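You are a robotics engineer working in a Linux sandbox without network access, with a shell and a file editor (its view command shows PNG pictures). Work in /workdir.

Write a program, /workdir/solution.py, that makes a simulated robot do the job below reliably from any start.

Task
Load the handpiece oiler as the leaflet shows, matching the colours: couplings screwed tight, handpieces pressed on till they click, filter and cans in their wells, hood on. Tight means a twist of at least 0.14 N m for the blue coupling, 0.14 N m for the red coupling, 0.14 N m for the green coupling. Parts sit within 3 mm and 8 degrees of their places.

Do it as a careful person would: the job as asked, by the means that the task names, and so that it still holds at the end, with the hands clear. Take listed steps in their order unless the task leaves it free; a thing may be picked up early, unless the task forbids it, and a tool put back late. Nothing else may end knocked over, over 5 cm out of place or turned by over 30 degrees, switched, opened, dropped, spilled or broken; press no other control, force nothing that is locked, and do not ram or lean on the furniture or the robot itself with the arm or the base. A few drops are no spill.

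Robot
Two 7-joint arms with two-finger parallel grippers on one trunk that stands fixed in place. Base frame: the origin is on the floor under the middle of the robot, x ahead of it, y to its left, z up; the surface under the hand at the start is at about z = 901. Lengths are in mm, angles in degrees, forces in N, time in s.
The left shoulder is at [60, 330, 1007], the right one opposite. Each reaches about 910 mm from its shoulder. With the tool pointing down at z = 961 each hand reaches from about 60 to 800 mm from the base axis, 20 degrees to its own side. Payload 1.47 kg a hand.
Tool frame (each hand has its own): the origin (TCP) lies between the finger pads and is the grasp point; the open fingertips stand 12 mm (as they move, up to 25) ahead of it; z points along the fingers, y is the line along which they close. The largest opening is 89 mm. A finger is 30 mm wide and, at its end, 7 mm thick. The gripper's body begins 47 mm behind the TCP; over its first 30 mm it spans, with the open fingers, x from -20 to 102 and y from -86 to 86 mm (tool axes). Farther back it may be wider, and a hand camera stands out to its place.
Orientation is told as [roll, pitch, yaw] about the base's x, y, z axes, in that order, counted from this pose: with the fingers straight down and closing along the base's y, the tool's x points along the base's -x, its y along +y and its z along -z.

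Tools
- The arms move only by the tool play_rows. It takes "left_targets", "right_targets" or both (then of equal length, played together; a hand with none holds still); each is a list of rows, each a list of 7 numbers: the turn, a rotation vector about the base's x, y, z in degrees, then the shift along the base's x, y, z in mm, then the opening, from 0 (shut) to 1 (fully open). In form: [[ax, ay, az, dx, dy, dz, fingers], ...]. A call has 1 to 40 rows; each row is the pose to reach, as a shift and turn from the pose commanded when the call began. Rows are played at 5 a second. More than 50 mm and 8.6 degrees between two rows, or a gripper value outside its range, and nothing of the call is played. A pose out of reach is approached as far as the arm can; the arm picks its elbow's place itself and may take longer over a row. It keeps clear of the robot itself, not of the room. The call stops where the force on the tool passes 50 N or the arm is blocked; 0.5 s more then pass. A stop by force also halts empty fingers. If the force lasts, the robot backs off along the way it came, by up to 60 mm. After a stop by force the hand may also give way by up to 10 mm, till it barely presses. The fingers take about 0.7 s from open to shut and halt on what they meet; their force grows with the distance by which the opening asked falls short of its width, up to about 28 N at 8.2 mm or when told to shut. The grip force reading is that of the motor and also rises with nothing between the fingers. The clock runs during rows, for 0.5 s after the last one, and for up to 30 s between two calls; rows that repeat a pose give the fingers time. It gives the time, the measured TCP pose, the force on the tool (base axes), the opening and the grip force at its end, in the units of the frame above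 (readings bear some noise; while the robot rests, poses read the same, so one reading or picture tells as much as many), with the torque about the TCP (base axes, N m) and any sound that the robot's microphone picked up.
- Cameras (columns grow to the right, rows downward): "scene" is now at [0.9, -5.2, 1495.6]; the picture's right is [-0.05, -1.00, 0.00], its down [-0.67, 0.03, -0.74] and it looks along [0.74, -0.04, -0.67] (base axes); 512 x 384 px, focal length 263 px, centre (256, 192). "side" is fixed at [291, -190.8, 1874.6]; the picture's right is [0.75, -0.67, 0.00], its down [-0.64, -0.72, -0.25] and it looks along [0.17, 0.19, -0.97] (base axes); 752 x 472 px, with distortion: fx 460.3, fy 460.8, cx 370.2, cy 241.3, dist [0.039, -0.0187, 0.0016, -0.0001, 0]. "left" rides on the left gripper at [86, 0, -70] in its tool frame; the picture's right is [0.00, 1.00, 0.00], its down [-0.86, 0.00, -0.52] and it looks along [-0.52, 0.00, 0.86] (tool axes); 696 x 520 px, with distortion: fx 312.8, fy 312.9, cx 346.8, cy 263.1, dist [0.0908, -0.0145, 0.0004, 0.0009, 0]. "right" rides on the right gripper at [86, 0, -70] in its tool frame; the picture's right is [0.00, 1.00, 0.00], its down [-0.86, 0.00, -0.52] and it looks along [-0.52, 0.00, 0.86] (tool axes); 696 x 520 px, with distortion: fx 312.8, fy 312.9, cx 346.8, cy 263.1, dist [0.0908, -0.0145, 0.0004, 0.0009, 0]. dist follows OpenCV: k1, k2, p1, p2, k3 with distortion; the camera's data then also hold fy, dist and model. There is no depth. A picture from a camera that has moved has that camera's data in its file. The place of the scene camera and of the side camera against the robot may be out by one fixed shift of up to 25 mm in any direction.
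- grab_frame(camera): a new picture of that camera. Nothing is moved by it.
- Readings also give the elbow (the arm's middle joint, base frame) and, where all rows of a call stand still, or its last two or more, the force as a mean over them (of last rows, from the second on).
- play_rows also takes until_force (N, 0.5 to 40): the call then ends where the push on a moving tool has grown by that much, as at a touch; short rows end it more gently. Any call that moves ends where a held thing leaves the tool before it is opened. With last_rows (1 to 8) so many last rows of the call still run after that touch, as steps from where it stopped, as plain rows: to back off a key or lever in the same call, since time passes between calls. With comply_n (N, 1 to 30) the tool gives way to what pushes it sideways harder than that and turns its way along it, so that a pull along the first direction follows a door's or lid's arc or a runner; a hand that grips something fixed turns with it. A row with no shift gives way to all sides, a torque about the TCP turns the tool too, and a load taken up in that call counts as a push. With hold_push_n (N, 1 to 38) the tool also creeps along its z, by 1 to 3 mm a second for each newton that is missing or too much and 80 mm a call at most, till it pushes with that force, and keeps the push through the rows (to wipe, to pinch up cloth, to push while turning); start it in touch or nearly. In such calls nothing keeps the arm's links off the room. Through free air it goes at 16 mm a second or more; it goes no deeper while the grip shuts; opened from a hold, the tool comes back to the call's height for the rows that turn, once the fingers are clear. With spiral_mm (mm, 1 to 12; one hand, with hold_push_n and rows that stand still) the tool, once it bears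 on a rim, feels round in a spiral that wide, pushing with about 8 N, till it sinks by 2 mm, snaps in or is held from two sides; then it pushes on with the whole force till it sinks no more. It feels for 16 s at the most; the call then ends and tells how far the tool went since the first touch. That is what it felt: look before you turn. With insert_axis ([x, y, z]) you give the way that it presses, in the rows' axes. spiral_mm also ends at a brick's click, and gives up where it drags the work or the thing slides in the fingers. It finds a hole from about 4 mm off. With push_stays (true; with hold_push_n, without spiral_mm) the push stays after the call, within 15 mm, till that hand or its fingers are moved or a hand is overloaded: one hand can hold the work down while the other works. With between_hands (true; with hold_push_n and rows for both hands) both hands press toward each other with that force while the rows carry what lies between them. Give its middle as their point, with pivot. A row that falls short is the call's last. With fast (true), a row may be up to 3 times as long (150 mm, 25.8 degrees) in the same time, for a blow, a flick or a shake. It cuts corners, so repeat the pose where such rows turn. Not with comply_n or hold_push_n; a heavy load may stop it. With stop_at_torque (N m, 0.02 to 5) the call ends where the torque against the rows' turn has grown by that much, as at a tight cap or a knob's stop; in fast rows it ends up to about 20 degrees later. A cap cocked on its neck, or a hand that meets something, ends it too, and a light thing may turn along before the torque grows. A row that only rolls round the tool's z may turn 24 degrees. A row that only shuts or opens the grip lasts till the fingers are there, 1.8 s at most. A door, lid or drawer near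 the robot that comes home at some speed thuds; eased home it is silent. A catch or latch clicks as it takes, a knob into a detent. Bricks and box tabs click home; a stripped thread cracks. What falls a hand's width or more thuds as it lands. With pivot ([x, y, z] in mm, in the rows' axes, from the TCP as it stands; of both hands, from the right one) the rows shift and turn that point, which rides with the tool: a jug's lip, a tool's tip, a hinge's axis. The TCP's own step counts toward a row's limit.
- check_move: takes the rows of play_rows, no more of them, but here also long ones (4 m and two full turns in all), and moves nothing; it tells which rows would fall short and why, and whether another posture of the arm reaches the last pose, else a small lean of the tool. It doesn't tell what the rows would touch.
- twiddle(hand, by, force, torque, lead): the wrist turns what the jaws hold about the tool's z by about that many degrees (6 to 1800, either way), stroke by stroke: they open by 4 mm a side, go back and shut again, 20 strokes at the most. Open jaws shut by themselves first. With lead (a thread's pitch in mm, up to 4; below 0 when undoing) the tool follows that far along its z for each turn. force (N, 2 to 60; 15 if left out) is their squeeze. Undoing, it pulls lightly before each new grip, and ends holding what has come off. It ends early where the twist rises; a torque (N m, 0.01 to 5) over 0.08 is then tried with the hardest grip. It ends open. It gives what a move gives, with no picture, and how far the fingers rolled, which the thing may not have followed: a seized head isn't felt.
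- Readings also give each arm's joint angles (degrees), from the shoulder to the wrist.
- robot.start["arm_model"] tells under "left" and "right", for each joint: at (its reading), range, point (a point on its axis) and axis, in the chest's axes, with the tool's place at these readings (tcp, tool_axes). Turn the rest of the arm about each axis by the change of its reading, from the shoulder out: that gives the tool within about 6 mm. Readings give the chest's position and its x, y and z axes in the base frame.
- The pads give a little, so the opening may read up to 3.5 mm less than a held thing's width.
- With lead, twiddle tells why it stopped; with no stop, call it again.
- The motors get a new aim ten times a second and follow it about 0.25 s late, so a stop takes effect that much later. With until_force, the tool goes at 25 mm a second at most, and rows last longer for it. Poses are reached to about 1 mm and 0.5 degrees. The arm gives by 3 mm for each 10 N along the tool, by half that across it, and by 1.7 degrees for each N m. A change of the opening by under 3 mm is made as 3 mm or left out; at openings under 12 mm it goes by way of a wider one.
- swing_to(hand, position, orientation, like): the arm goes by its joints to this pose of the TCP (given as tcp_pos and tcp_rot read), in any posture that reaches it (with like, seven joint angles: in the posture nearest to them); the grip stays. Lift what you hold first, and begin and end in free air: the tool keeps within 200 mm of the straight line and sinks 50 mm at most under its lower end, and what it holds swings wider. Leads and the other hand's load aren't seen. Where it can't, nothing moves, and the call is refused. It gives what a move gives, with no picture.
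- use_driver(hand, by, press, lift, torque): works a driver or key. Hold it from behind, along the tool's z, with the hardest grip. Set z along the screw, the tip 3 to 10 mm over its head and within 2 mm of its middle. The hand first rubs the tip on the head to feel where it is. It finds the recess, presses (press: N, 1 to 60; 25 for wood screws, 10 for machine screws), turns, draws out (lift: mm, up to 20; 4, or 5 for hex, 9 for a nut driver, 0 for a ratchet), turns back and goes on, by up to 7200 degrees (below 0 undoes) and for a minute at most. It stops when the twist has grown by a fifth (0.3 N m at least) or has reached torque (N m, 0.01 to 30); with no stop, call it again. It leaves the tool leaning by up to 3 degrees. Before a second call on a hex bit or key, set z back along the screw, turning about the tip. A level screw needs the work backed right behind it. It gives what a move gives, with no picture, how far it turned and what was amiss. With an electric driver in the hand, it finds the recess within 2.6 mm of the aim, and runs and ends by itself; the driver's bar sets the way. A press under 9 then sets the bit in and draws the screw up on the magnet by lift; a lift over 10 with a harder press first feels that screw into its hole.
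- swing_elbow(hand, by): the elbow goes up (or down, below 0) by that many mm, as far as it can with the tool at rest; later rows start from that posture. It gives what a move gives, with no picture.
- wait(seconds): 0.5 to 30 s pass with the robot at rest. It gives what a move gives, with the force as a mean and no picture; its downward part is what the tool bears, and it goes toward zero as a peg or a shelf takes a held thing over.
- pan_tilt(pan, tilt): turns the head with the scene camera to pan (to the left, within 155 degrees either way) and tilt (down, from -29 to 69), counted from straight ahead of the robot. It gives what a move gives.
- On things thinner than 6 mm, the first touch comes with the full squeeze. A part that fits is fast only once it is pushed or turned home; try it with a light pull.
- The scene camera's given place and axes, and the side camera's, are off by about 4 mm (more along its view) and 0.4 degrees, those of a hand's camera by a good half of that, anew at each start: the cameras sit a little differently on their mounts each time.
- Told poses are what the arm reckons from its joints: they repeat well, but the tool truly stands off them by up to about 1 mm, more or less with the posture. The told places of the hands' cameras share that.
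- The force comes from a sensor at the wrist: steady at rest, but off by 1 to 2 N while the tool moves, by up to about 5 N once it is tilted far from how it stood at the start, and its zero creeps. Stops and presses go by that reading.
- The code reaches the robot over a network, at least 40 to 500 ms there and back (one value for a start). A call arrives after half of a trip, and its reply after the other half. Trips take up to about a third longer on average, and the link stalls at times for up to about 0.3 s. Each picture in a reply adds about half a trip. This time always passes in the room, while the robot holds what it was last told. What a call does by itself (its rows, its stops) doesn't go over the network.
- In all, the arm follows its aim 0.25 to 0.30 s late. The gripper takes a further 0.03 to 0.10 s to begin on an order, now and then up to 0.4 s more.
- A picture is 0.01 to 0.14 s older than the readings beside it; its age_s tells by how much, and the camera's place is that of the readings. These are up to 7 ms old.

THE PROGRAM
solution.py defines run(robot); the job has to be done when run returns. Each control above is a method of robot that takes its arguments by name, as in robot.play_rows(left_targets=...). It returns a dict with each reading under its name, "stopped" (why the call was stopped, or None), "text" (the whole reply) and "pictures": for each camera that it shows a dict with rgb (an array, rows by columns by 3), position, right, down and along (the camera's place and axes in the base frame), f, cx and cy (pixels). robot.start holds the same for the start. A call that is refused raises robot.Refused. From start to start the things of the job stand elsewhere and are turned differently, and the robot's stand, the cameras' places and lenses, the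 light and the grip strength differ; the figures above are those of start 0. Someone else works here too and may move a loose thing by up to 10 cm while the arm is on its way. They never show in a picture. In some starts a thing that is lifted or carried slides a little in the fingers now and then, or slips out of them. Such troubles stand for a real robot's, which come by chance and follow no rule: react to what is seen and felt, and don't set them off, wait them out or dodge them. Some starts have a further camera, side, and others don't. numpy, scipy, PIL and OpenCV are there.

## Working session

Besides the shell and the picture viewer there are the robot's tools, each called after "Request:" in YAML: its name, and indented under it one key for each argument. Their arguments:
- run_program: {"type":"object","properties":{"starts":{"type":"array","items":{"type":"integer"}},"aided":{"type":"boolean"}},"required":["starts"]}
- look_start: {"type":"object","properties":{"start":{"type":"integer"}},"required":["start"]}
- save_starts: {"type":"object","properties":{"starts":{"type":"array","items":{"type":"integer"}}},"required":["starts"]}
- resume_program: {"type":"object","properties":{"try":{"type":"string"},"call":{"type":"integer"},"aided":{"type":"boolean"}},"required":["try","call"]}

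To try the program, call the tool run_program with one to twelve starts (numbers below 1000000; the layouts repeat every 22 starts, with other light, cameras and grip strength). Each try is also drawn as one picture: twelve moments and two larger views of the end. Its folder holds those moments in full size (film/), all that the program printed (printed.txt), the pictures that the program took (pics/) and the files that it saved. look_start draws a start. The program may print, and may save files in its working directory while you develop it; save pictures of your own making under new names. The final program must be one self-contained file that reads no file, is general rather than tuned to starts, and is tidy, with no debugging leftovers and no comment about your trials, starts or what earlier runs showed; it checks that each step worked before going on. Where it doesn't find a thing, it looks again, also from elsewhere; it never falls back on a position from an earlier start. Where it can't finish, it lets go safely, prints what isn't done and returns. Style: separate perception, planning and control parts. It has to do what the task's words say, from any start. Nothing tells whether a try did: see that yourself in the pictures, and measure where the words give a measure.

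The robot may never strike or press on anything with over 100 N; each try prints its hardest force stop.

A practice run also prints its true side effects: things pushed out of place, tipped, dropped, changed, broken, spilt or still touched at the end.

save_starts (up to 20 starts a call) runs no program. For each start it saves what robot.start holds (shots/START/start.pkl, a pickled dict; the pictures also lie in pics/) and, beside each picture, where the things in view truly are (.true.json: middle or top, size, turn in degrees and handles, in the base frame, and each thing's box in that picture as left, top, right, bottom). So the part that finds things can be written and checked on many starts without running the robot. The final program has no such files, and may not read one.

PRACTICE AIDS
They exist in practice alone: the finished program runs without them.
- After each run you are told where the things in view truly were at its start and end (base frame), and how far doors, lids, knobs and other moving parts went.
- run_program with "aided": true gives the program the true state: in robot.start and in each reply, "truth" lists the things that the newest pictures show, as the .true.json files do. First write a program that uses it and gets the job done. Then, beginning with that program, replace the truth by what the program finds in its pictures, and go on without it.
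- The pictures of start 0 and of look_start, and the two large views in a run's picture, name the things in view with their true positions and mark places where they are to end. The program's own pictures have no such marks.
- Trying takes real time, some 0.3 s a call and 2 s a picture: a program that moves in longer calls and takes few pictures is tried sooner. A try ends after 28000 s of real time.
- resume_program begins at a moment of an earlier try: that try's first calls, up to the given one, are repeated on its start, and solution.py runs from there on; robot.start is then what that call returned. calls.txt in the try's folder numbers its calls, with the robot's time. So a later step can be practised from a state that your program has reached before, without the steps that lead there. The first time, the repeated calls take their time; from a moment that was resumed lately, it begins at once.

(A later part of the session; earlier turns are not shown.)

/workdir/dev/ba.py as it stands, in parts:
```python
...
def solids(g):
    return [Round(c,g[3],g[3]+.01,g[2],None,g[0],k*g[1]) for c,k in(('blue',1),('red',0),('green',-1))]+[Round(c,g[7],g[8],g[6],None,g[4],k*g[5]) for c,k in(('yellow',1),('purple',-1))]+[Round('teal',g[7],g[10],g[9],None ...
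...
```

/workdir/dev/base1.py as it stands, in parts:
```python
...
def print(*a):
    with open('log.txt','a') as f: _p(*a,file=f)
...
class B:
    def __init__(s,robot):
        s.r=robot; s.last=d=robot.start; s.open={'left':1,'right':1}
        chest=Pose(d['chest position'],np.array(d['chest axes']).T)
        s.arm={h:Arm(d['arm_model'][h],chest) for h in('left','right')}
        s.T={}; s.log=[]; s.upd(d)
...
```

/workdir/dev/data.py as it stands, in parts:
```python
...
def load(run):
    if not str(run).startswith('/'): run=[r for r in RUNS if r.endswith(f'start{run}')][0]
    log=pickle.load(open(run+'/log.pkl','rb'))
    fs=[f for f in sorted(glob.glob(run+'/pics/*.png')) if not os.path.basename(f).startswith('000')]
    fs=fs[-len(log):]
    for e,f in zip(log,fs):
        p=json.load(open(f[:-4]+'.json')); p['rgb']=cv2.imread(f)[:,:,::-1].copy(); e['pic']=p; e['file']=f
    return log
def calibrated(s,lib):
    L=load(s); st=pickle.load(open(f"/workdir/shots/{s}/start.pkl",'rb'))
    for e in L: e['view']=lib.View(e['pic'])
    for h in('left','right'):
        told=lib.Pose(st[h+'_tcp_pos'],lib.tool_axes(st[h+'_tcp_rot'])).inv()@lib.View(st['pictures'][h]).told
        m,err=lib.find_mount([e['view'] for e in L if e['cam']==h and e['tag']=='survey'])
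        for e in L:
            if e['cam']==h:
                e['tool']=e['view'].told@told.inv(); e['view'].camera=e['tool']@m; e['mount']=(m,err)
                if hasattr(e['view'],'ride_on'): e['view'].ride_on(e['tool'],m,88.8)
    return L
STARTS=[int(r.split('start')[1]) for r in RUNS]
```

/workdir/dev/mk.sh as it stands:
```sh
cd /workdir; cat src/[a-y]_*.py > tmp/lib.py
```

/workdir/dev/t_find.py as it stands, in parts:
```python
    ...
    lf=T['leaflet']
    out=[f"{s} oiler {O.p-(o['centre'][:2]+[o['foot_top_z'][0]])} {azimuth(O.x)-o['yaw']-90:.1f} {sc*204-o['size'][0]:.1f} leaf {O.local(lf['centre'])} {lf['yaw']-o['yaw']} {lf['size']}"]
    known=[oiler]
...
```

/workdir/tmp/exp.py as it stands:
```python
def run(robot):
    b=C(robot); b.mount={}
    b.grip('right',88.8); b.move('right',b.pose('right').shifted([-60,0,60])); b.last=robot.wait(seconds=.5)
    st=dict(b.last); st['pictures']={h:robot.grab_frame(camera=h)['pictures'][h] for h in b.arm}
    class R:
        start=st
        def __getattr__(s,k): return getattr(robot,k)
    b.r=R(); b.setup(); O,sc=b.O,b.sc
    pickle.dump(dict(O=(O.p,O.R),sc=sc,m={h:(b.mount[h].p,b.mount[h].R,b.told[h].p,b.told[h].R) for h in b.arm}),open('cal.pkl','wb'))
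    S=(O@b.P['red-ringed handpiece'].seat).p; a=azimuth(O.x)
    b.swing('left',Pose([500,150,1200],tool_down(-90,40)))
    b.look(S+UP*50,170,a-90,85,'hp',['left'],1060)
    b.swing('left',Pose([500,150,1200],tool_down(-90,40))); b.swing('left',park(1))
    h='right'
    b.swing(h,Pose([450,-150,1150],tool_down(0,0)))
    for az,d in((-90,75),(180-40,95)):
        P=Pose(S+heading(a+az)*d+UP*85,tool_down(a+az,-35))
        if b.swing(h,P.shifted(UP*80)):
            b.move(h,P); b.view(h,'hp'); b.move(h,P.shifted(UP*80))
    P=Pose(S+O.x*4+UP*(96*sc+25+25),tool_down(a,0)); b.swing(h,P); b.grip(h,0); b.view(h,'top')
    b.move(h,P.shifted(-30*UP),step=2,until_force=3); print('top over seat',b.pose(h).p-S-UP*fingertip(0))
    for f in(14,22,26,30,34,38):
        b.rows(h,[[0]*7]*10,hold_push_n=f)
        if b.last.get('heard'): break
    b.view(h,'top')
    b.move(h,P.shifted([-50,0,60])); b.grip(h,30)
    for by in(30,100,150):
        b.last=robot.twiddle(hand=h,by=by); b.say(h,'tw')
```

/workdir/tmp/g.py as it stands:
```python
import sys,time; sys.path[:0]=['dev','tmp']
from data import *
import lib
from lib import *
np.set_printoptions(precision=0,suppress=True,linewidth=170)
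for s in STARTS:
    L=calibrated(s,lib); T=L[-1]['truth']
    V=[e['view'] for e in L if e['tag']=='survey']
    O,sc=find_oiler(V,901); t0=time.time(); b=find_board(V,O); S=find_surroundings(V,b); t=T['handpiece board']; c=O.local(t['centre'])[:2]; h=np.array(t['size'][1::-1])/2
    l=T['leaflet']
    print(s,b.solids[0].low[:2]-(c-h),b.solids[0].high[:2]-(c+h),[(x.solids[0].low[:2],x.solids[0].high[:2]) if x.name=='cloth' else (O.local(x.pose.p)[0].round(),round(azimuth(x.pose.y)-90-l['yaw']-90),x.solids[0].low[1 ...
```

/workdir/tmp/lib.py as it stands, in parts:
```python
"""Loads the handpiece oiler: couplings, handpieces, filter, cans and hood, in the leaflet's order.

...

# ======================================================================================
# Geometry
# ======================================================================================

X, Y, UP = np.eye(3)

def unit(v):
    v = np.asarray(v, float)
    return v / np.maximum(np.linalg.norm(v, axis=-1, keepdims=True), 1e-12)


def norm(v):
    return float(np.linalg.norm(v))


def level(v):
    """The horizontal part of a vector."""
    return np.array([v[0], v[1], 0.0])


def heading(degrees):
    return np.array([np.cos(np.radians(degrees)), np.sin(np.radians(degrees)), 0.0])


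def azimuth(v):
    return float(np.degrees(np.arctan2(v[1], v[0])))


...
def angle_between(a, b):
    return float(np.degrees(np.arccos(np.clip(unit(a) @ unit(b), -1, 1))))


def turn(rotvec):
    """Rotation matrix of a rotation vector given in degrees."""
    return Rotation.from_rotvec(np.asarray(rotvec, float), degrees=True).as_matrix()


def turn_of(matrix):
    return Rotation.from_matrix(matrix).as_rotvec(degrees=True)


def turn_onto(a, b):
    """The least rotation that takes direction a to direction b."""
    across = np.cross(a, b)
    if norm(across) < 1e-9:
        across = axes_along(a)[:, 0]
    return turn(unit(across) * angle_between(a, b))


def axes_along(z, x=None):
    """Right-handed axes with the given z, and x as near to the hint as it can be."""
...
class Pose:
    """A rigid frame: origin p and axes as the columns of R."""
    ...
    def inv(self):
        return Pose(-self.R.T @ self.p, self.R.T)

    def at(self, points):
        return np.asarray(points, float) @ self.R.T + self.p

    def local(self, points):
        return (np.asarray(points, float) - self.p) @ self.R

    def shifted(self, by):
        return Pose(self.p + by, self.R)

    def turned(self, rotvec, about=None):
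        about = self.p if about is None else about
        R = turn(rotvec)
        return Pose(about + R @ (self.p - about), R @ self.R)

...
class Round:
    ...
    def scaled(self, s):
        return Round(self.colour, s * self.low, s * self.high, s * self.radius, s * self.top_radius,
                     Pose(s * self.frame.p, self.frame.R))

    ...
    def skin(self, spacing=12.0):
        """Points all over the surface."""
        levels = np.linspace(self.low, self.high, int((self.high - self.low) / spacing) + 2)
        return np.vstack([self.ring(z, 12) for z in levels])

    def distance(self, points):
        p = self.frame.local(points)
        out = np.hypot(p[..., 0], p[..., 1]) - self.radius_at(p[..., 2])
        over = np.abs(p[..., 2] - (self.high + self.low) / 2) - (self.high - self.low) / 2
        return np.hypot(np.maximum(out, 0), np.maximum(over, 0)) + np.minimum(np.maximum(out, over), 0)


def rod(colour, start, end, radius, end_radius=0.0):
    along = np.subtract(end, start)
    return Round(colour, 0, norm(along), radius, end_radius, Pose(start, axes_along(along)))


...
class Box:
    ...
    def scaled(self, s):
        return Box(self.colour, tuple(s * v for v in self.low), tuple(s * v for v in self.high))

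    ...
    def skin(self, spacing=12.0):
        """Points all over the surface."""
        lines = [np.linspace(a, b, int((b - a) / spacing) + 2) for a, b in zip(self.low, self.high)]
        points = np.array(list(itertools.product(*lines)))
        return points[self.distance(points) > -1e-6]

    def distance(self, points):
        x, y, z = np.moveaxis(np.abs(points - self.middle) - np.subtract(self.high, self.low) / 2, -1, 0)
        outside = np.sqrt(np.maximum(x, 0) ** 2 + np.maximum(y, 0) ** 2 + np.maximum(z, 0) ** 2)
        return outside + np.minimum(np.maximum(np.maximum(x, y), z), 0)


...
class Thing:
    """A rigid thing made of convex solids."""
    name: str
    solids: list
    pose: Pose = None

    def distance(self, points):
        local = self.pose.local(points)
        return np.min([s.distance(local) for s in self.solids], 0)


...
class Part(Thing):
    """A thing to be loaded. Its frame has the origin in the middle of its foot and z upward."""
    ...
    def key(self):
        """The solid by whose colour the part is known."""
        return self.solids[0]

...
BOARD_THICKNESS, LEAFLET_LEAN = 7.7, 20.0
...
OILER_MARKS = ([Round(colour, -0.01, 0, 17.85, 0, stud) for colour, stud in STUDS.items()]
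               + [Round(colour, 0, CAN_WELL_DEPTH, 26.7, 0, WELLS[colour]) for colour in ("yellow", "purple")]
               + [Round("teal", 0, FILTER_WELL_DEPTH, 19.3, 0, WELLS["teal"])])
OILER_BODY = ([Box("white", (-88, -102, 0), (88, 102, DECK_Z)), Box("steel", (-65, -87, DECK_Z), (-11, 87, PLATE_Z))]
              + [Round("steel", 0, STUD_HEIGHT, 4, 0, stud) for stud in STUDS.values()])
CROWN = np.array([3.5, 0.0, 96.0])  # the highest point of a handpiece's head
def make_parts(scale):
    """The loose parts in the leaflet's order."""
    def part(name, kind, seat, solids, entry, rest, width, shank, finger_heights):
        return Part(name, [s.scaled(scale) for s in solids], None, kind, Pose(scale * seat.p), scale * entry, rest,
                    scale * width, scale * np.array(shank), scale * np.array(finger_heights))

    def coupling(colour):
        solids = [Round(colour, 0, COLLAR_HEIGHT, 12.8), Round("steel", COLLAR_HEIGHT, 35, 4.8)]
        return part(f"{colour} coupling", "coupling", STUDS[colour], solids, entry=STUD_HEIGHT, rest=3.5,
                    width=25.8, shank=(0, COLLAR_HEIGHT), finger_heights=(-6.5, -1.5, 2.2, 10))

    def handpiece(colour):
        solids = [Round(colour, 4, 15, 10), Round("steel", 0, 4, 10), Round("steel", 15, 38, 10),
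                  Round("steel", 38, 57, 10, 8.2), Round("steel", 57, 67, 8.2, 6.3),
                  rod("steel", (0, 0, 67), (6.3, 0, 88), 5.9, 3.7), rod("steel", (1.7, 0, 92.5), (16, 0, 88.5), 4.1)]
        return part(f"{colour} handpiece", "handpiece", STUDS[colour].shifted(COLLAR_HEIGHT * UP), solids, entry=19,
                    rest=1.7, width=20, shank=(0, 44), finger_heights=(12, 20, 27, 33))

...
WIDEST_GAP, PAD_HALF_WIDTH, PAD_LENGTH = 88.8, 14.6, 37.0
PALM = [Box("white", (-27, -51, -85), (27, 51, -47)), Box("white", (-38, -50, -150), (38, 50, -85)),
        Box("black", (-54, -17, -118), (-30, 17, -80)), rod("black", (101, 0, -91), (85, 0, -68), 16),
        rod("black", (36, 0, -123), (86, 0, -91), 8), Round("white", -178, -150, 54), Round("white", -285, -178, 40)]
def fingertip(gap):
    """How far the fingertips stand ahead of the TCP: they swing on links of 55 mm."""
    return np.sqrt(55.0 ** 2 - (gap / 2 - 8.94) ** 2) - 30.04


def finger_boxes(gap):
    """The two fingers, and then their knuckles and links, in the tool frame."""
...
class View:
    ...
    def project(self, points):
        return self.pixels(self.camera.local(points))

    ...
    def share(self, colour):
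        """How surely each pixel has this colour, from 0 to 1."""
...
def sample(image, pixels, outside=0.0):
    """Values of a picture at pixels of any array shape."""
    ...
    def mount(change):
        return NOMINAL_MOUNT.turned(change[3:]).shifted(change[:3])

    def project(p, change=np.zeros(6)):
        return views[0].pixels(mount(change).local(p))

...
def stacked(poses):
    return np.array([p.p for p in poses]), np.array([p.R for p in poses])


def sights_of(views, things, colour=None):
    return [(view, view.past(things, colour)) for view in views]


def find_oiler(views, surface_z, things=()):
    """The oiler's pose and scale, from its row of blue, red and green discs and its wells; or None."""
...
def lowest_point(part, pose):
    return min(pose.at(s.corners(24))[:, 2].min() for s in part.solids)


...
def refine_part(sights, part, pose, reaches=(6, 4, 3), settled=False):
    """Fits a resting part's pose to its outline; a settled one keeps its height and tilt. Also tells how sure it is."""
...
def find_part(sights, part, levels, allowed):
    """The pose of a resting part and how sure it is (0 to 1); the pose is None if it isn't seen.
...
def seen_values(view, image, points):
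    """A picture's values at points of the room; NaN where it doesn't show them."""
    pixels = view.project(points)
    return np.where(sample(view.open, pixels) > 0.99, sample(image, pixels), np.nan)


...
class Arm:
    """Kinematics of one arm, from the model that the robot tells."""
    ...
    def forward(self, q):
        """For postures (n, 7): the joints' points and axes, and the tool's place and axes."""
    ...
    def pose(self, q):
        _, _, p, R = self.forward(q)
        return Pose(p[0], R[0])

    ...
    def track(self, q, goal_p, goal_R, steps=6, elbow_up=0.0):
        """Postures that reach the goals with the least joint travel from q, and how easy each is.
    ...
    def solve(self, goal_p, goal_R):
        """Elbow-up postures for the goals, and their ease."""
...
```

View /workdir/tmp/m.png

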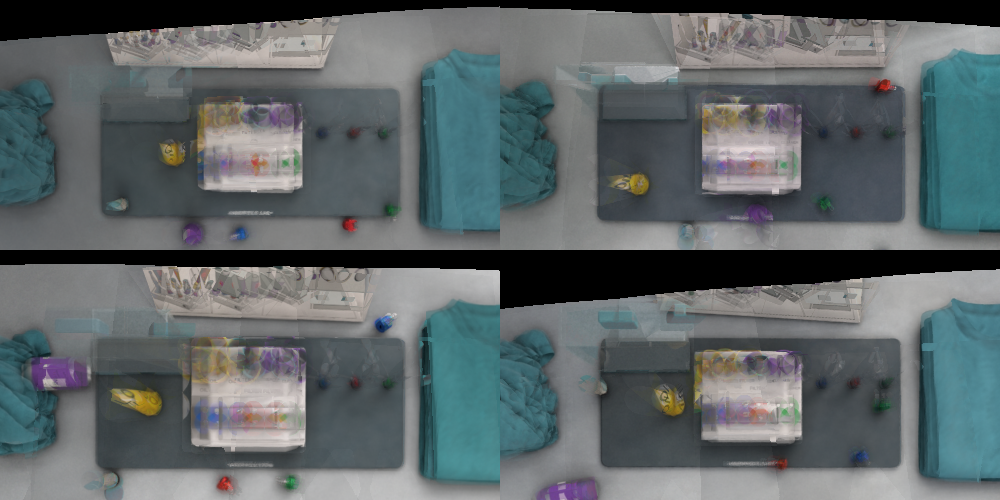

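```bash
cd /workdir && cat > src/f_room.py <<'E'
def seen_values(view, image, points):
    """A picture's values at points of the room; NaN where it doesn't show them."""
    pixels = view.project(points)
    return np.where(sample(view.open, pixels) > 0.99, sample(image, pixels), np.nan)


def middle_of(values):
    """Along the first axis: the median of the values that are not NaN, or 0."""
    return np.ma.filled(np.ma.median(np.ma.masked_invalid(values), 0), 0.0)


def find_board(views, oiler):
    """The blue-grey board under the oiler, from where its tint ends on each side."""
    reds = [np.log(view.rgb[..., 0] + 5) - 0.9 * np.log(view.grey + 5) for view in views]

    def edge(outward, nearest, farthest, half_length):
        reach = np.arange(nearest, farthest, 0.5)
        grid = reach[:, None] * outward + np.linspace(-1, 1, 80)[:, None, None] * half_length * np.cross(UP, outward)
        rises = []
        for view, red in zip(views, reds):
            from_outside = oiler.local(view.camera.p) @ outward > reach
            points = oiler.at(grid - np.outer(from_outside, BOARD_THICKNESS * UP))
            rises.append(ndimage.gaussian_filter1d(seen_values(view, red, points), 2, order=1))
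        return reach[middle_of(np.vstack(rises)).argmax()]

    low = (-edge(-X, 105, 160, 220), -edge(-Y, 250, 330, 100), -BOARD_THICKNESS)
    high = (edge(X, 105, 140, 220), edge(Y, 250, 330, 100), 0)
    return Thing("board", [Box("clear", low, high)], oiler)


def find_surroundings(views, board):
    """Rough hulls of what stands round the board: the printed leaflet behind it and the heaps of teal cloth."""
    top = board.solids[0]
    x, y = np.mgrid[-400:300:6, -700:700:6]
    grid = np.dstack([x, y, np.full(x.shape, top.low[2])])

    def on_table(image_of):
        return middle_of([seen_values(view, image_of(view), board.pose.at(grid)) for view in views])

    def print_lines(view):
        return cv2.dilate(cv2.morphologyEx(np.log(view.grey + 5), cv2.MORPH_BLACKHAT, np.ones((5, 5))), np.ones((9, 9)))

    def patches(mask, least):
        labels, count = ndimage.label(ndimage.binary_opening(ndimage.binary_closing(mask, iterations=2), iterations=2))
        return [cells for cells in (grid[labels == k + 1] for k in range(count)) if len(cells) >= least]

    things = []
    for cells in patches((on_table(lambda view: view.share("cloth")) > 0.5) & (top.distance(grid) > 8), 300):
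        low, high = cells.min(0), cells.max(0)
        inset = np.minimum(45, (high - low) / 3)
        hulls = [Box("clear", low, high + 45 * UP), Box("clear", low + inset, high - inset + 120 * UP)]
        things.append(Thing("cloth", hulls, board.pose))
    for cells in patches((on_table(print_lines) > 0.14) & (x > top.high[0] + 12) & (np.abs(y) < top.high[1] + 20), 100):
        cells = cells[cells[:, 0] < np.percentile(cells[:, 0], 2) + 50]
        ys = np.unique(cells[:, 1])
        slope, front, _, _ = theilslopes([cells[cells[:, 1] == y, 0].min() for y in ys], ys)
        foot = Pose([front - 8, 0, top.low[2]], turn(-azimuth([1, slope]) * UP) @ turn(LEAFLET_LEAN * Y))
        things.append(Thing("leaflet", [Box("clear", (0, ys[0] - 4, 0), (250, ys[-1] + 4, 295))], board.pose @ foot))
    return things


E
sh dev/mk.sh; sed -i "s/(x.solids\[0\].low\[:2\],x.solids\[0\].high\[:2\]) if/'c' if/" tmp/g.py; python tmp/g.py
```

```text
0 [-0.  1.] [-0.  1.] ['c', 'c', ((153.0), -4, (-146.0), (246.0))] [257.  60.] 0.1
1 [-0. -1.] [-1. -0.] ['c', 'c', ((150.0), 0, (-290.0), (156.0))] [257. -61.] 0.1
2 [0. 2.] [-1.  0.] ['c', 'c', ((173.0), -10, (-164.0), (-18.0)), ((168.0), 4, (-2.0), (198.0))] [254.   8.] 0.1
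3 [1. 2.] [-0.  1.] ['c', 'c', ((168.0), 2, (-158.0), (174.0))] [254. -26.] 0.1
5 [ 1. -1.] [-1. -2.] ['c', 'c', ((138.0), 0, (-200.0), (228.0))] [242.  12.] 0.1
8 [-1.  2.] [-2.  1.] ['c', 'c', ((150.0), -7, (-8.0), (84.0))] [253.  -3.] 0.1
10 [-1.  2.] [-2. -1.] ['c', 'c', ((163.0), 1, (-92.0), (162.0))] [261. -29.] 0.1
12 [-0.  1.] [-2.  0.] ['c', 'c', ((159.0), 0, (-242.0), (156.0))] [258. -23.] 0.1
14 [-0. -2.] [-1. -2.] ['c', 'c', ((155.0), 1, (-170.0), (0.0))] [254.  46.] 0.1
15 [2. 2.] [ 0. -1.] ['c', 'c', ((138.0), 4, (-158.0), (0.0)), ((151.0), 2, (16.0), (222.0))] [251.  20.] 0.1
16 [0. 2.] [-1. -1.] ['c', 'c', ((166.0), -15, (-110.0), (36.0)), ((145.0), -5, (52.0), (264.0))] [256.  68.] 0.1
18 [ 1. -1.] [-1. -3.] ['c', 'c', ((156.0), -2, (-176.0), (0.0))] [260.  35.] 0.1
20 [2. 2.] [1. 1.] ['c', 'c', ((138.0), -1, (-254.0), (162.0))] [242. -50.] 0.1
```

```bash
cd /workdir && python - <<'E'
s=open('src/b_shapes.py').read()
s=s.replace('''    pose: Pose = None

    def distance(self, points):''','''    pose: Pose = None
    margin: float = 1.5  # how much farther than usual the robot keeps off it

    def distance(self, points):''')
s=s.replace("Part(name, [s.scaled(scale) for s in solids], None, kind, Pose(scale * seat.p), scale * entry, rest,\n                    scale * width, scale * np.array(shank), scale * np.array(finger_heights))",
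"Part(name, [s.scaled(scale) for s in solids], kind=kind, seat=Pose(scale * seat.p), entry=scale * entry,\n                    rest=rest, width=scale * width, shank=scale * np.array(shank),\n                    finger_heights=scale * np.array(finger_heights))")
open('src/b_shapes.py','w').write(s)
s=open('src/f_room.py').read()
s=s.replace('''    low = (-edge(-X, 105, 160, 220), -edge(-Y, 250, 330, 100), -BOARD_THICKNESS)
''','''    low = (-edge(-X, 105, 160, 220), -edge(-Y, 250, 330, 100), -BOARD_THICKNESS)
''').replace('return reach[middle_of(np.vstack(rises)).argmax()]','return reach[middle_of(np.vstack(rises)).argmax()] + 1.5').replace('[Box("clear", low, high)], oiler)','[Box("clear", low, high)], oiler, margin=0)').replace('hulls, board.pose))','hulls, board.pose, margin=-5))').replace('> 0.14','> 0.09').replace('np.ones((9, 9))','np.ones((11, 11))')
s+='''class Room:
    """What is known of the workplace."""

    def __init__(self, views, oiler_pose, scale):
        self.scale = scale
        self.oiler = Thing("oiler", [s.scaled(scale) for s in OILER_MARKS + OILER_BODY], oiler_pose, margin=0)
        self.board = find_board(views, oiler_pose)
        self.table = Thing("table", [Box("clear", (150, -2000, -500), (2000, 2000, 0))],
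                           Pose((oiler_pose.p[2] - BOARD_THICKNESS) * UP), margin=0)
        self.fixed = [self.table, self.board, self.oiler] + find_surroundings(views, self.board)
        self.parts = make_parts(scale)

    def things(self, *without):
        return [t for t in self.fixed + self.parts if t.pose is not None and t not in without]

    def seat_of(self, part):
        return self.oiler.pose @ part.seat

    def at_seat(self, part):
        """Whether the part stands in or on what guides it to its seat."""
        if part.pose is None:
            return False
        off = part.pose.p - self.seat_of(part).p
        return norm(level(off)) < 3 and -3 < off[2] < part.rest + 3 and angle_between(part.pose.z, UP) < 8

    def may_rest_at(self, points):
        inside = [t.distance(points) < -8 for t in self.fixed if t.name in ("oiler", "leaflet")]
        return ~np.any(inside, 0) & (points[:, 0] > 120) & (np.linalg.norm(points[:, :2], axis=1) < 1100)

    def find(self, part, views, extra=()):
        """Looks for a resting part in these views; gives its pose, or None if it doesn't surely show."""
        sights = sights_of(views, self.things(part) + list(extra), part.colour)
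        floor = self.table.pose.p[2]
        for levels in ([floor + 4], [floor + 25, floor + 48, floor + 68]):
            pose, sureness = find_part(sights, part, levels, self.may_rest_at)
            if sureness > SURE:
                return self._settled(sights, part, pose)
        return None

    def _settled(self, sights, part, pose):
        """Sets a fitted pose flat on the table or the board, if it nearly is so."""
        flat = min((UP, -UP, unit(level(pose.z))), key=lambda axis: angle_between(axis, pose.z))
        if angle_between(flat, pose.z) < 7:
            pose = pose.turned(turn_of(turn_onto(pose.z, flat)), pose.at(part.key.middle))
        drop = min((lowest_point(part, pose) - t.pose.p[2] for t in (self.table, self.board)), key=abs)
        if abs(drop) < 2.5:
            pose = refine_part(sights, part, pose.shifted(-drop * UP), (4, 3), settled=True)[0]
        return pose


SURE = 0.38


'''
open('src/f_room.py','w').write(s)
s=open('src/p_kin.py').read()
if '# Planning' not in s:
    s='''# ======================================================================================
# Planning
# ======================================================================================

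'''+s.rstrip()+'''

    def spine(self, q):
        """Points along the middle of the arm, from the shoulder to the wrist."""
        points, axes, _, _ = self.forward(q)
        shoulder, upper, elbow, wrist = (points[:, i] for i in (1, 2, 3, 5))
        bend = wrist + axes[:, 4] * ((elbow - wrist) * axes[:, 4]).sum(1, keepdims=True)
        return np.stack([shoulder, upper, elbow, bend, wrist], 1)

    def balls(self, q):
        """Middles of balls of ARM_RADIUS that together enclose the arm."""
        shoulder, upper, elbow, bend, wrist = self.spine(q).transpose(1, 0, 2)
        return np.concatenate([np.linspace(shoulder, upper, 4, axis=1)[:, 1:], elbow[:, None],
                               np.linspace(bend, wrist, 8, axis=1)], 1)


'''
open('src/p_kin.py','w').write(s)
E
cat > src/q_plan.py <<'E'
ARM_RADIUS = 70.0
ROOMY = 8.0


@lru_cache(maxsize=64)
def hand_clouds(gap):
    """The hand as clouds of points, each with the distance that it has to keep from things."""
    fingers = finger_boxes(gap)
    return ([(box.skin(7), 1.2) for box in fingers[:2]] + [(box.skin(11), 1.5) for box in fingers[2:]]
            + [(solid.skin(16), 4.0) for solid in PALM])


def part_clouds(part, in_tool):
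    return [(in_tool.at(solid.skin()), 1.0) for solid in part.solids]


def slack(clouds, places, axes, things, most):
    """For many poses: by how much the clouds clear the things, up to most. Below 0 they are too near."""
    least = np.broadcast_to(most, len(places)).astype(float)
    for points, margin in clouds:
        middle = points.mean(0)
        radius = np.linalg.norm(points - middle, axis=1).max()
        live = np.flatnonzero(least > -ROOMY)
        middles = places[live] + axes[live] @ middle
        for thing in things if len(live) else ():
            local = thing.pose.local(middles)
            hub, extent = local.mean(0), norm(np.ptp(local, axis=0))
            keep = margin + thing.margin
            for solid in thing.solids:
                if solid.distance(hub) - extent - radius - keep > least.max():
                    continue
                near = live[solid.distance(local) - radius - keep < least[live]]
                if len(near):
                    cloud = thing.pose.local(places[near, None] + points @ axes[near].transpose(0, 2, 1))
                    least[near] = np.minimum(least[near], solid.distance(cloud).min(1) - keep)
    return np.maximum(least, -ROOMY)


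def arm_slack(arm, q, things):
    balls = arm.balls(q)
    return np.min([t.distance(balls).min(1) - t.margin for t in things], 0) - ARM_RADIUS


def arm_as_thing(arm, q, tool, gap):
    """An arm with its hand, as something for the other arm and its camera to get round."""
    joints = tool.local(arm.spine(q)[0])
    links = [rod("white", a - 45 * unit(b - a), b + 45 * unit(b - a), 58) for a, b in zip(joints, joints[1:])]
    return Thing("arm", finger_boxes(gap) + PALM + links, tool, margin=25)


class Grips:
    """The ways to hold a part: tool poses in its frame, for each style of grip at each spin about its axis."""

    def __init__(self, part):
        tip = fingertip(part.width)
        radius = part.width / 2
        depths = (14.6, 18, 22) if part.kind == "hood" else sorted({radius - 2, radius - 9.5, max(radius - 2, 14.6)})
        shank = np.outer(np.arange(*part.shank, 0.5), UP)
        enough = min(20, 0.7 * np.ptp(part.shank))
        tools, quality, back = [], [], []
        for lean, height, depth in itertools.product(range(-90, 91, 10), part.finger_heights, depths):
            R = tool_down(0, lean)
            side = 1 if lean >= 0 else -1
            corners = np.array([[-PAD_HALF_WIDTH, 0, tip], [PAD_HALF_WIDTH, 0, tip]]) @ R.T
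            tool = Pose([side * (depth - (side * corners[:, 0]).max()), 0, height - corners[:, 2].min()], R)
            x, _, z = tool.local(shank).T
            held = 0.5 * np.sum((np.abs(x) < PAD_HALF_WIDTH - 2) & (z < tip - 1.5) & (z > tip - PAD_LENGTH + 2))
            in_palm = slack(hand_clouds(part.width)[8:], tool.p[None], R[None], [Thing("", part.solids, Pose(), 0)], 1)
            if held >= 0.45 * enough and in_palm[0] > 0 and (lean or depth >= 13):
                tools.append(tool)
                quality.append(min(held / enough, 1) + 0.3 * min(depth / 12, 1))
                back.append(max(55, part.height - height + 20))
        spins = [Pose(R=turn(a * UP)) for a in range(0, 360, 180 if part.kind == "hood" else 15)]
        self.shape = (len(tools), len(spins))
        self.places, self.axes = stacked([spin @ tool for tool in tools for spin in spins])
        self.quality = np.array(quality)
        self.back = np.repeat(back, len(spins))


@dataclass
class Hold:
    """Where a hand works on a part: its pose there, drawn back from it, and with the part lifted."""
    side: str
    pose: Pose
    back: Pose
    back_joints: np.ndarray
    lifted: Pose
    lifted_joints: np.ndarray
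    opening: float


class Holds:
    """Many tool poses, each rated for each arm by the room round it and the ease of reaching it."""

    def __init__(self, arms, places, axes, back, lift, gaps, things, usable=True):
        self.places, self.axes, self.lift, self.opening = places, axes, lift * UP, max(gaps)
        self.back = np.reshape(back, (-1, 1)) * unit(UP - axes[:, :, 2])
        self.room = np.where(usable, ROOMY, -ROOMY)
        for gap, shift in ([(max(gaps), share * self.back) for share in (0, 0.3, 0.6, 1)]
                           + [(min(gaps), share * self.lift) for share in (0, 0.5, 1)]):
            self.room = slack(hand_clouds(gap), places + shift, axes, things, self.room)
            self.room[self.room < 0] = -ROOMY
        self.merit, self.joints = {}, {}
        for side, arm in arms.items():
            self.merit[side] = np.full(len(places), -np.inf)
            self.joints[side] = np.zeros((2, len(places), 7))
            free = np.flatnonzero(self.room >= 0)
            if len(free):
                self._reach(side, arm, free, things)

    def _reach(self, side, arm, free, things):
        q, ease = arm.solve(self.places[free], self.axes[free])
        for k, shift in enumerate((self.back, self.lift)):
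            self.joints[side][k, free], there = arm.track(q, (self.places + shift)[free], self.axes[free])
            ease = np.minimum(ease, there)
        lean = np.degrees(np.arccos(np.clip(-self.axes[free, 2, 2], -1, 1)))
        merit = 0.4 * self.room[free] / ROOMY + 1.5 * np.minimum(ease, 0.4) - lean / 150
        self.merit[side][free] = np.where((ease >= 0) & (arm_slack(arm, q, things) >= 0), merit, -np.inf)

    def hold(self, side, index):
        pose = Pose(self.places[index], self.axes[index])
        back_joints, lifted_joints = self.joints[side][:, index]
        return Hold(side, pose, pose.shifted(self.back[index]), back_joints, pose.shifted(self.lift), lifted_joints,
                    self.opening)

    def best(self):
        side = max(self.merit, key=lambda s: self.merit[s].max())
        index = self.merit[side].argmax()
        return self.hold(side, index) if np.isfinite(self.merit[side][index]) else None


@dataclass
class Move:
    """One hand takes a part and sets it down elsewhere."""
    part: Part
    take: Hold
    leave: Hold
    merit: float
    to_seat: bool = False


class Planner:
    """Chooses grips, places to change a grip, viewpoints and routes."""

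    def __init__(self, room, arms):
        self.room, self.arms = room, arms
        self.grips = {part.kind: Grips(part) for part in {part.kind: part for part in room.parts}.values()}

    def next_move(self, part):
        """The move that takes a part to its seat, or else a step nearer to that; None if there is none."""
        cloth = [t for t in self.room.fixed if t.name == "cloth"]
        for spare, ignored in ((16, []), (8, []), (8, cloth)):
            things = self.room.things(part, *ignored)
            takes = self._holds(part, part.pose, spare, things)
            if takes.best() is None:
                continue
            seat = self._holds(part, self.room.seat_of(part).shifted(part.rest * UP), spare, things)
            move = self._pair(part, takes, seat)
            if move:
                move.to_seat = True
            move = move or self._regrip(part, takes, seat, spare, things) or self._lay_anew(part, takes, spare, things)
            if move:
                return move
        return self.clear_round(part.centre, part)

    def clear_round(self, point, part):
        """A move that takes the nearest other loose part away from a point."""
        loose = [p for p in self.room.parts if p is not part and p.pose is not None and not self.room.at_seat(p)]
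        for other in sorted(loose, key=lambda p: p.distance(point)):
            if other.distance(point) < 110:
                things = self.room.things(other)
                takes = self._holds(other, other.pose, 10, things)
                for spot in self._free_spots(other, point)[:6] if takes.best() else ():
                    leaves = self._holds(other, self._resting(other, spot, other.pose.R), 10, things)
                    move = self._pair(other, takes, leaves)
                    if move:
                        return move
        return None

    def _holds(self, part, pose, spare, things):
        grips = self.grips[part.kind]
        axes = pose.R @ grips.axes
        usable = (np.abs(axes[:, 2, 1]) < 0.14) & (axes[:, 2, 2] < -0.15)
        return Holds(self.arms, pose.at(grips.places), axes, grips.back, self.lift(part, pose),
                     (part.width, part.width + spare), things, usable)

    def lift(self, part, pose):
        """How far a part has to go straight up to be free."""
        over_handpieces = part.kind == "hood" and self.room.oiler.distance(pose.p) < 25
        return part.solids[1].high[2] + 5 if over_handpieces else 45.0

    def _pair(self, part, takes, leaves):
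        """The best grip that works at both ends; a round part may be spun in between."""
        grips = self.grips[part.kind]
        spins = grips.shape[1]
        same = np.where(np.eye(spins), 0, -np.inf if part.kind == "handpiece" else 0)
        moves = []
        for side in self.arms:
            a, b = (holds.merit[side].reshape(grips.shape) for holds in (takes, leaves))
            merit = grips.quality[:, None, None] + a[:, :, None] + b[:, None] + same
            style, i, j = np.unravel_index(merit.argmax(), merit.shape)
            if np.isfinite(merit.max()):
                moves.append(Move(part, takes.hold(side, style * spins + i), leaves.hold(side, style * spins + j),
                                  merit.max()))
        return max(moves, key=lambda move: move.merit, default=None)

    def _free_spots(self, part, shun=None):
        """Bare places on the table in front of the robot, the roomiest and most central first."""
        spots = np.array([[x, y, self.room.table.pose.p[2]] for x in (310, 350, 390, 430) for y in range(-300, 301, 60)])
        free = np.min([t.distance(spots + 5 * UP) + 50 * (t is self.room.board)
                       for t in self.room.things(part, self.room.table)], 0)
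        if shun is not None:
            free = np.minimum(free, np.linalg.norm(spots - shun, axis=1) - 90)
        order = np.argsort(0.15 * np.linalg.norm(spots[:, :2] - [400, 0], axis=1) - np.minimum(free, 120))
        return spots[order][free[order] > (130 if part.kind == "hood" else 85)]

    @staticmethod
    def _resting(part, spot, R):
        pose = Pose(spot - level(R[:, 2]) * part.height / 2, R)
        return pose.shifted((spot[2] - lowest_point(part, pose)) * UP)

    def _regrip(self, part, takes, seat, spare, things):
        """A move that stands the part on a free spot from where it can go to its seat."""
        options = []
        for spot in self._free_spots(part)[:10]:
            for yaw in (0, 60, -60) if part.kind in ("handpiece", "hood") else (0,):
                there = self._holds(part, Pose(spot, turn(yaw * UP)), spare, things)
                first, second = self._pair(part, takes, there), self._pair(part, there, seat)
                if first and second:
                    options.append((first.merit + second.merit, first))
            if len(options) >= 3:
                break
        return max(options, key=lambda option: option[0])[1] if options else None

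    def _lay_anew(self, part, takes, spare, things):
        """A move that lays a lying part on a free spot with its top toward a shoulder, as is best for standing it up."""
        if abs(part.pose.z[2]) > 0.8:
            return None
        seat = self.room.seat_of(part).p
        shoulders = sorted((arm.shoulder for arm in self.arms.values()), key=lambda shoulder: norm(shoulder - seat))
        for shoulder, spot in itertools.product(shoulders, self._free_spots(part)[:6]):
            R = turn((azimuth(shoulder - spot) - azimuth(part.pose.z)) * UP) @ part.pose.R
            move = self._pair(part, takes, self._holds(part, self._resting(part, spot, R), spare, things))
            if move:
                return move
        return None

    def put_aside(self, side, part, tool):
        """A hold for setting a held part down on a free spot, standing or lying as is nearer to how it is held."""
        flat = min((UP, unit(level(part.pose.z))), key=lambda axis: angle_between(axis, part.pose.z))
        R = turn_onto(part.pose.z, flat) @ part.pose.R
        tools = [self._resting(part, spot, turn(yaw * UP) @ R) @ part.pose.inv() @ tool
                 for spot in self._free_spots(part)[:8] for yaw in range(0, 360, 30)]
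        return Holds({side: self.arms[side]}, *stacked(tools), part.height, 45, (part.width, part.width + 16),
                     self.room.things(part)).best() if tools else None

    def screwing_hold(self, coupling):
        """A hold straight over a coupling on its stud, and the longest stroke that the wrist has room for."""
        sides = np.arange(0, 360, 15)
        point = self.room.seat_of(coupling).p + (6 + fingertip(coupling.width)) * UP
        holds = Holds(self.arms, *stacked([Pose(point, tool_down(a)) for a in sides]), 45, 0,
                      (coupling.width, coupling.width + 14), self.room.things(coupling))
        merits = dict(holds.merit)
        for stroke in (120, 60, 30):
            swept = range(-stroke // 30, stroke // 15 + 1)
            for side, merit in merits.items():
                wrist_free = np.abs(holds.joints[side][0, :, 6] - stroke / 4) < 165 - 0.75 * stroke
                holds.merit[side] = np.where(wrist_free, np.mean([np.roll(merit, -k) for k in swept], 0), -np.inf)
            if holds.best():
                return holds.best(), stroke
        return None, 0

    def pressing_hold(self, handpiece):
        """A hold with the shut fingertips on the crown of a handpiece that sits on its coupling."""
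        crown = handpiece.pose.at(self.room.scale * CROWN)
        tools = [Pose(crown - fingertip(0) * R[:, 2], R)
                 for R in (tool_down(a, lean) for a in range(0, 360, 15) for lean in (0, 4, 8, 12, 16, 20))]
        return Holds(self.arms, *stacked(tools), 25, 0, (0,), self.room.things(handpiece)).best()


def viewpoint(arm, joints, mount, target, distances, slopes, earlier, things):
    """A tool pose and posture from which the hand's camera sees a point freely, and from another side than before."""
    backs, tools = [], []
    for side, slope, roll, distance in itertools.product(range(0, 360, 15), slopes, range(0, 360, 90), distances):
        backs.append(turn(slope * heading(side + 90)) @ UP)
        axes = axes_along(-backs[-1], heading(side + 90)) @ turn(roll * UP) @ turn(-12 * X)
        tools.append(Pose(target + distance * backs[-1], axes) @ mount.inv())
    backs, (places, axes) = np.array(backs), stacked(tools)
    lines = target + backs[:, None] * np.arange(25, min(distances), 10)[:, None]
    in_sight = np.min([t.distance(lines).min(1) for t in things if t.name not in ("table", "board")], 0)
    room = slack(hand_clouds(WIDEST_GAP), places, axes, things, np.where(in_sight > -3, 30, -ROOMY))
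    free = np.flatnonzero(room > 15)
    if not len(free):
        return None
    q, ease = arm.solve(places[free], axes[free])
    apart = [min((angle_between(backs[i], eye - target) for eye in earlier), default=0) for i in free]
    merit = (np.minimum(in_sight[free], 18) / 12 + np.minimum(apart, 65) / 40 + np.minimum(ease, 0.3) + room[free] / 100
             - np.abs(q - joints).max(1) / 400 - np.linalg.norm(places[free] - target, axis=1) / 300)
    merit[(ease < 0.05) | (arm_slack(arm, q, things) < 10)] = -np.inf
    best = merit.argmax()
    return (tools[free[best]], q[best]) if np.isfinite(merit[best]) else None


def route(arm, start, goal, clouds, things, keep_up=None):
    """Postures to swing through from start to goal, as clear of things as can be; None if there is no way.

    keep_up is a direction in the tool frame that has to stay near the vertical.
    """
    def costs(nodes, pairs):
        legs = [np.linspace(nodes[i], nodes[j], int(np.abs(nodes[i] - nodes[j]) @ [10, 10, 6, 8, 4, 4, 2] / 25) + 3)
                for i, j in pairs]
        q = np.vstack(legs)
        _, _, places, axes = arm.forward(q)
        room = np.minimum(slack(clouds, places, axes, things, 35), arm_slack(arm, q, things) + 15)
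        tipped = np.zeros(len(q)) if keep_up is None else np.degrees(np.arccos(np.clip((axes @ keep_up)[:, 2], -1, 1)))
        for leg in np.split(np.arange(len(q)), np.cumsum([len(leg) for leg in legs])[:-1]):
            ends = leg[[0, -1]]
            stray = np.linalg.norm(places[leg] - np.linspace(*places[ends], len(leg)), axis=1).max()
            fine = (room[leg].min() >= min(8, room[ends].min() - 0.5) and (room[leg] < 0).sum() < 4 and stray < 170
                    and places[leg, 2].min() > places[ends, 2].min() - 40 and tipped[leg].max() < tipped[ends].max() + 12)
            yield 12 + len(leg) + (((35 - room[leg]) / 7) ** 2).sum() if fine else np.inf

    def stopovers():
        for q in (start, goal):
            pose = arm.pose(q)
            inward = unit(level(arm.shoulder - pose.p))
            places = np.array([pose.p + rise * UP + pull * inward
                               for rise, pull in ((60, 0), (130, 0), (60, 70), (130, 100), (210, 0), (210, 140))])
            postures, ease = arm.track(np.tile(q, (6, 1)), places, np.tile(pose.R, (6, 1, 1)), steps=10)
            roomy = slack(clouds, places, np.tile(pose.R, (6, 1, 1)), things, 35) > 10
            yield from postures[(ease > 0) & roomy]

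    if next(costs([start, goal], [(0, 1)])) < 90:
        return [goal]
    nodes = [start, goal, *stopovers()]
    pairs = list(itertools.combinations(range(len(nodes)), 2))
    graph = np.full((len(nodes), len(nodes)), np.inf)
    graph[tuple(np.transpose(pairs))] = list(costs(nodes, pairs))
    onward = dijkstra(graph, directed=False, indices=1, return_predecessors=True)[1]
    way = [0]
    while way[-1] not in (1, -9999):
        way.append(onward[way[-1]])
    return [nodes[k] for k in way[1:]] if way[-1] == 1 else None


E
sh dev/mk.sh; cat > dev/t_plan.py <<'E'
import sys,time; sys.path[:0]=['dev','tmp']
from data import *
import lib
from lib import *
np.set_printoptions(precision=0,suppress=True,linewidth=170)
def lean(h): return '%s%d/%d'%(h.side[0],angle_between(h.pose.z,-UP),azimuth(h.pose.x))
for s in [int(a) for a in sys.argv[1:]] or STARTS:
    L=calibrated(s,lib); T=L[-1]['truth']; t0=time.time(); d=pickle.load(open(f"shots/{s}/start.pkl",'rb'))
    chest=Pose(d['chest position'],np.array(d['chest axes']).T); arms={h:Arm(d['arm_model'][h],chest) for h in('left','right')}
    V=[e['view'] for e in L if e['tag']=='survey']
    room=Room(V,*find_oiler(V,901))
    for part in room.parts:
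        t=T[part.name.replace(' handpiece','-ringed handpiece')]
        if t['tilt']<3:
            R=turn(UP*(t['yaw']+90)); part.pose=Pose(np.r_[t['centre'][:2],min((room.table.pose.p[2]+k for k in (0,7.7,11.7)),key=lambda z:abs(z-t['foot_top_z'][0]))]-R[:,0]*3.5*(part.kind=='handpiece'),R)
    for part in room.parts:
        if part.pose is None: part.pose=room.find(part,V)
    t1=time.time(); P=Planner(room,arms); out=[]
    for part in room.parts:
        o=part.name[:1]+part.kind[:2]+':'
        for k in range(5):
            if part.pose is None: o+='UNSEEN'; break
            m=P.next_move(part)
            if not m: o+='FAIL'; break
            m.part.pose=m.leave.pose@m.take.pose.inv()@m.part.pose
            it=m.leave.pose.inv()@m.part.pose
            r=route(arms[m.take.side],m.take.lifted_joints,m.leave.lifted_joints,hand_clouds(part.width)+part_clouds(m.part,it),room.things(m.part),it.z if part.kind=='hood' else None)
            o+='%s[%s>%s %.1f r%s]'%(m.part.name if m.part is not part else '',lean(m.take),lean(m.leave)[1:],m.merit,len(r) if r else 'NONE')
            if m.to_seat: break
        part.pose=room.seat_of(part)
        if part.kind=='coupling': h,st=P.screwing_hold(part); o+=' s'+(lean(h)+'*%d'%st if h else 'NONE')
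        if part.kind=='handpiece': h=P.pressing_hold(part); o+=' p'+(lean(h) if h else 'NONE')
        out.append(o)
    print(s,room.oiler.pose.p,'%.0f %.0f'%(t1-t0,time.time()-t1),*out,flush=True)
E
python dev/t_plan.py 0 1
```

```text
0 [604. -65. 909.] 2 20 bco:[l0/-80>0/42 2.8 r1][l9/-137>80/25 2.0 r2] sl0/0*120 rco:[l9/169>9/-154 2.3 r1] sl0/0*120 gco:[l69/0>19/70 1.7 r2] sr0/0*120 bha:[r0/59>0/85 3.1 r2] pr0/0 rha:[r0/84>0/85 3.1 r1] pr0/0 gha:[r0/-55>0/-79 3.1 r1] pr0/0 mfi:[r9/-162>9/-79 3.1 r2] cca:[r0/-95>0/-139 3.2 r3] oca:[r9/10>9/25 3.1 r3] sho:[l29/-5>29/-4 2.8 r2]
1 [597. -21. 901.] 2 16 bco:[l20/67>70/-42 1.9 r2] sl0/0*120 rco:[r29/75>59/-87 1.5 r2] sl0/0*120 gco:[r9/-136>80/47 2.1 r2] sl0/0*120 bha:[r0/111>0/137 3.0 r2] pl0/0 rha:[r0/77>0/77 3.1 r1] pr0/0 gha:[r0/102>0/77 3.1 r1] pr0/0 mfi:[l9/74>9/2 3.1 r2] cca:[r9/74>9/137 3.2 r3] oca:[l9/-103>9/122 3.2 r2] sho:[l19/2>19/2 2.9 r2]
```

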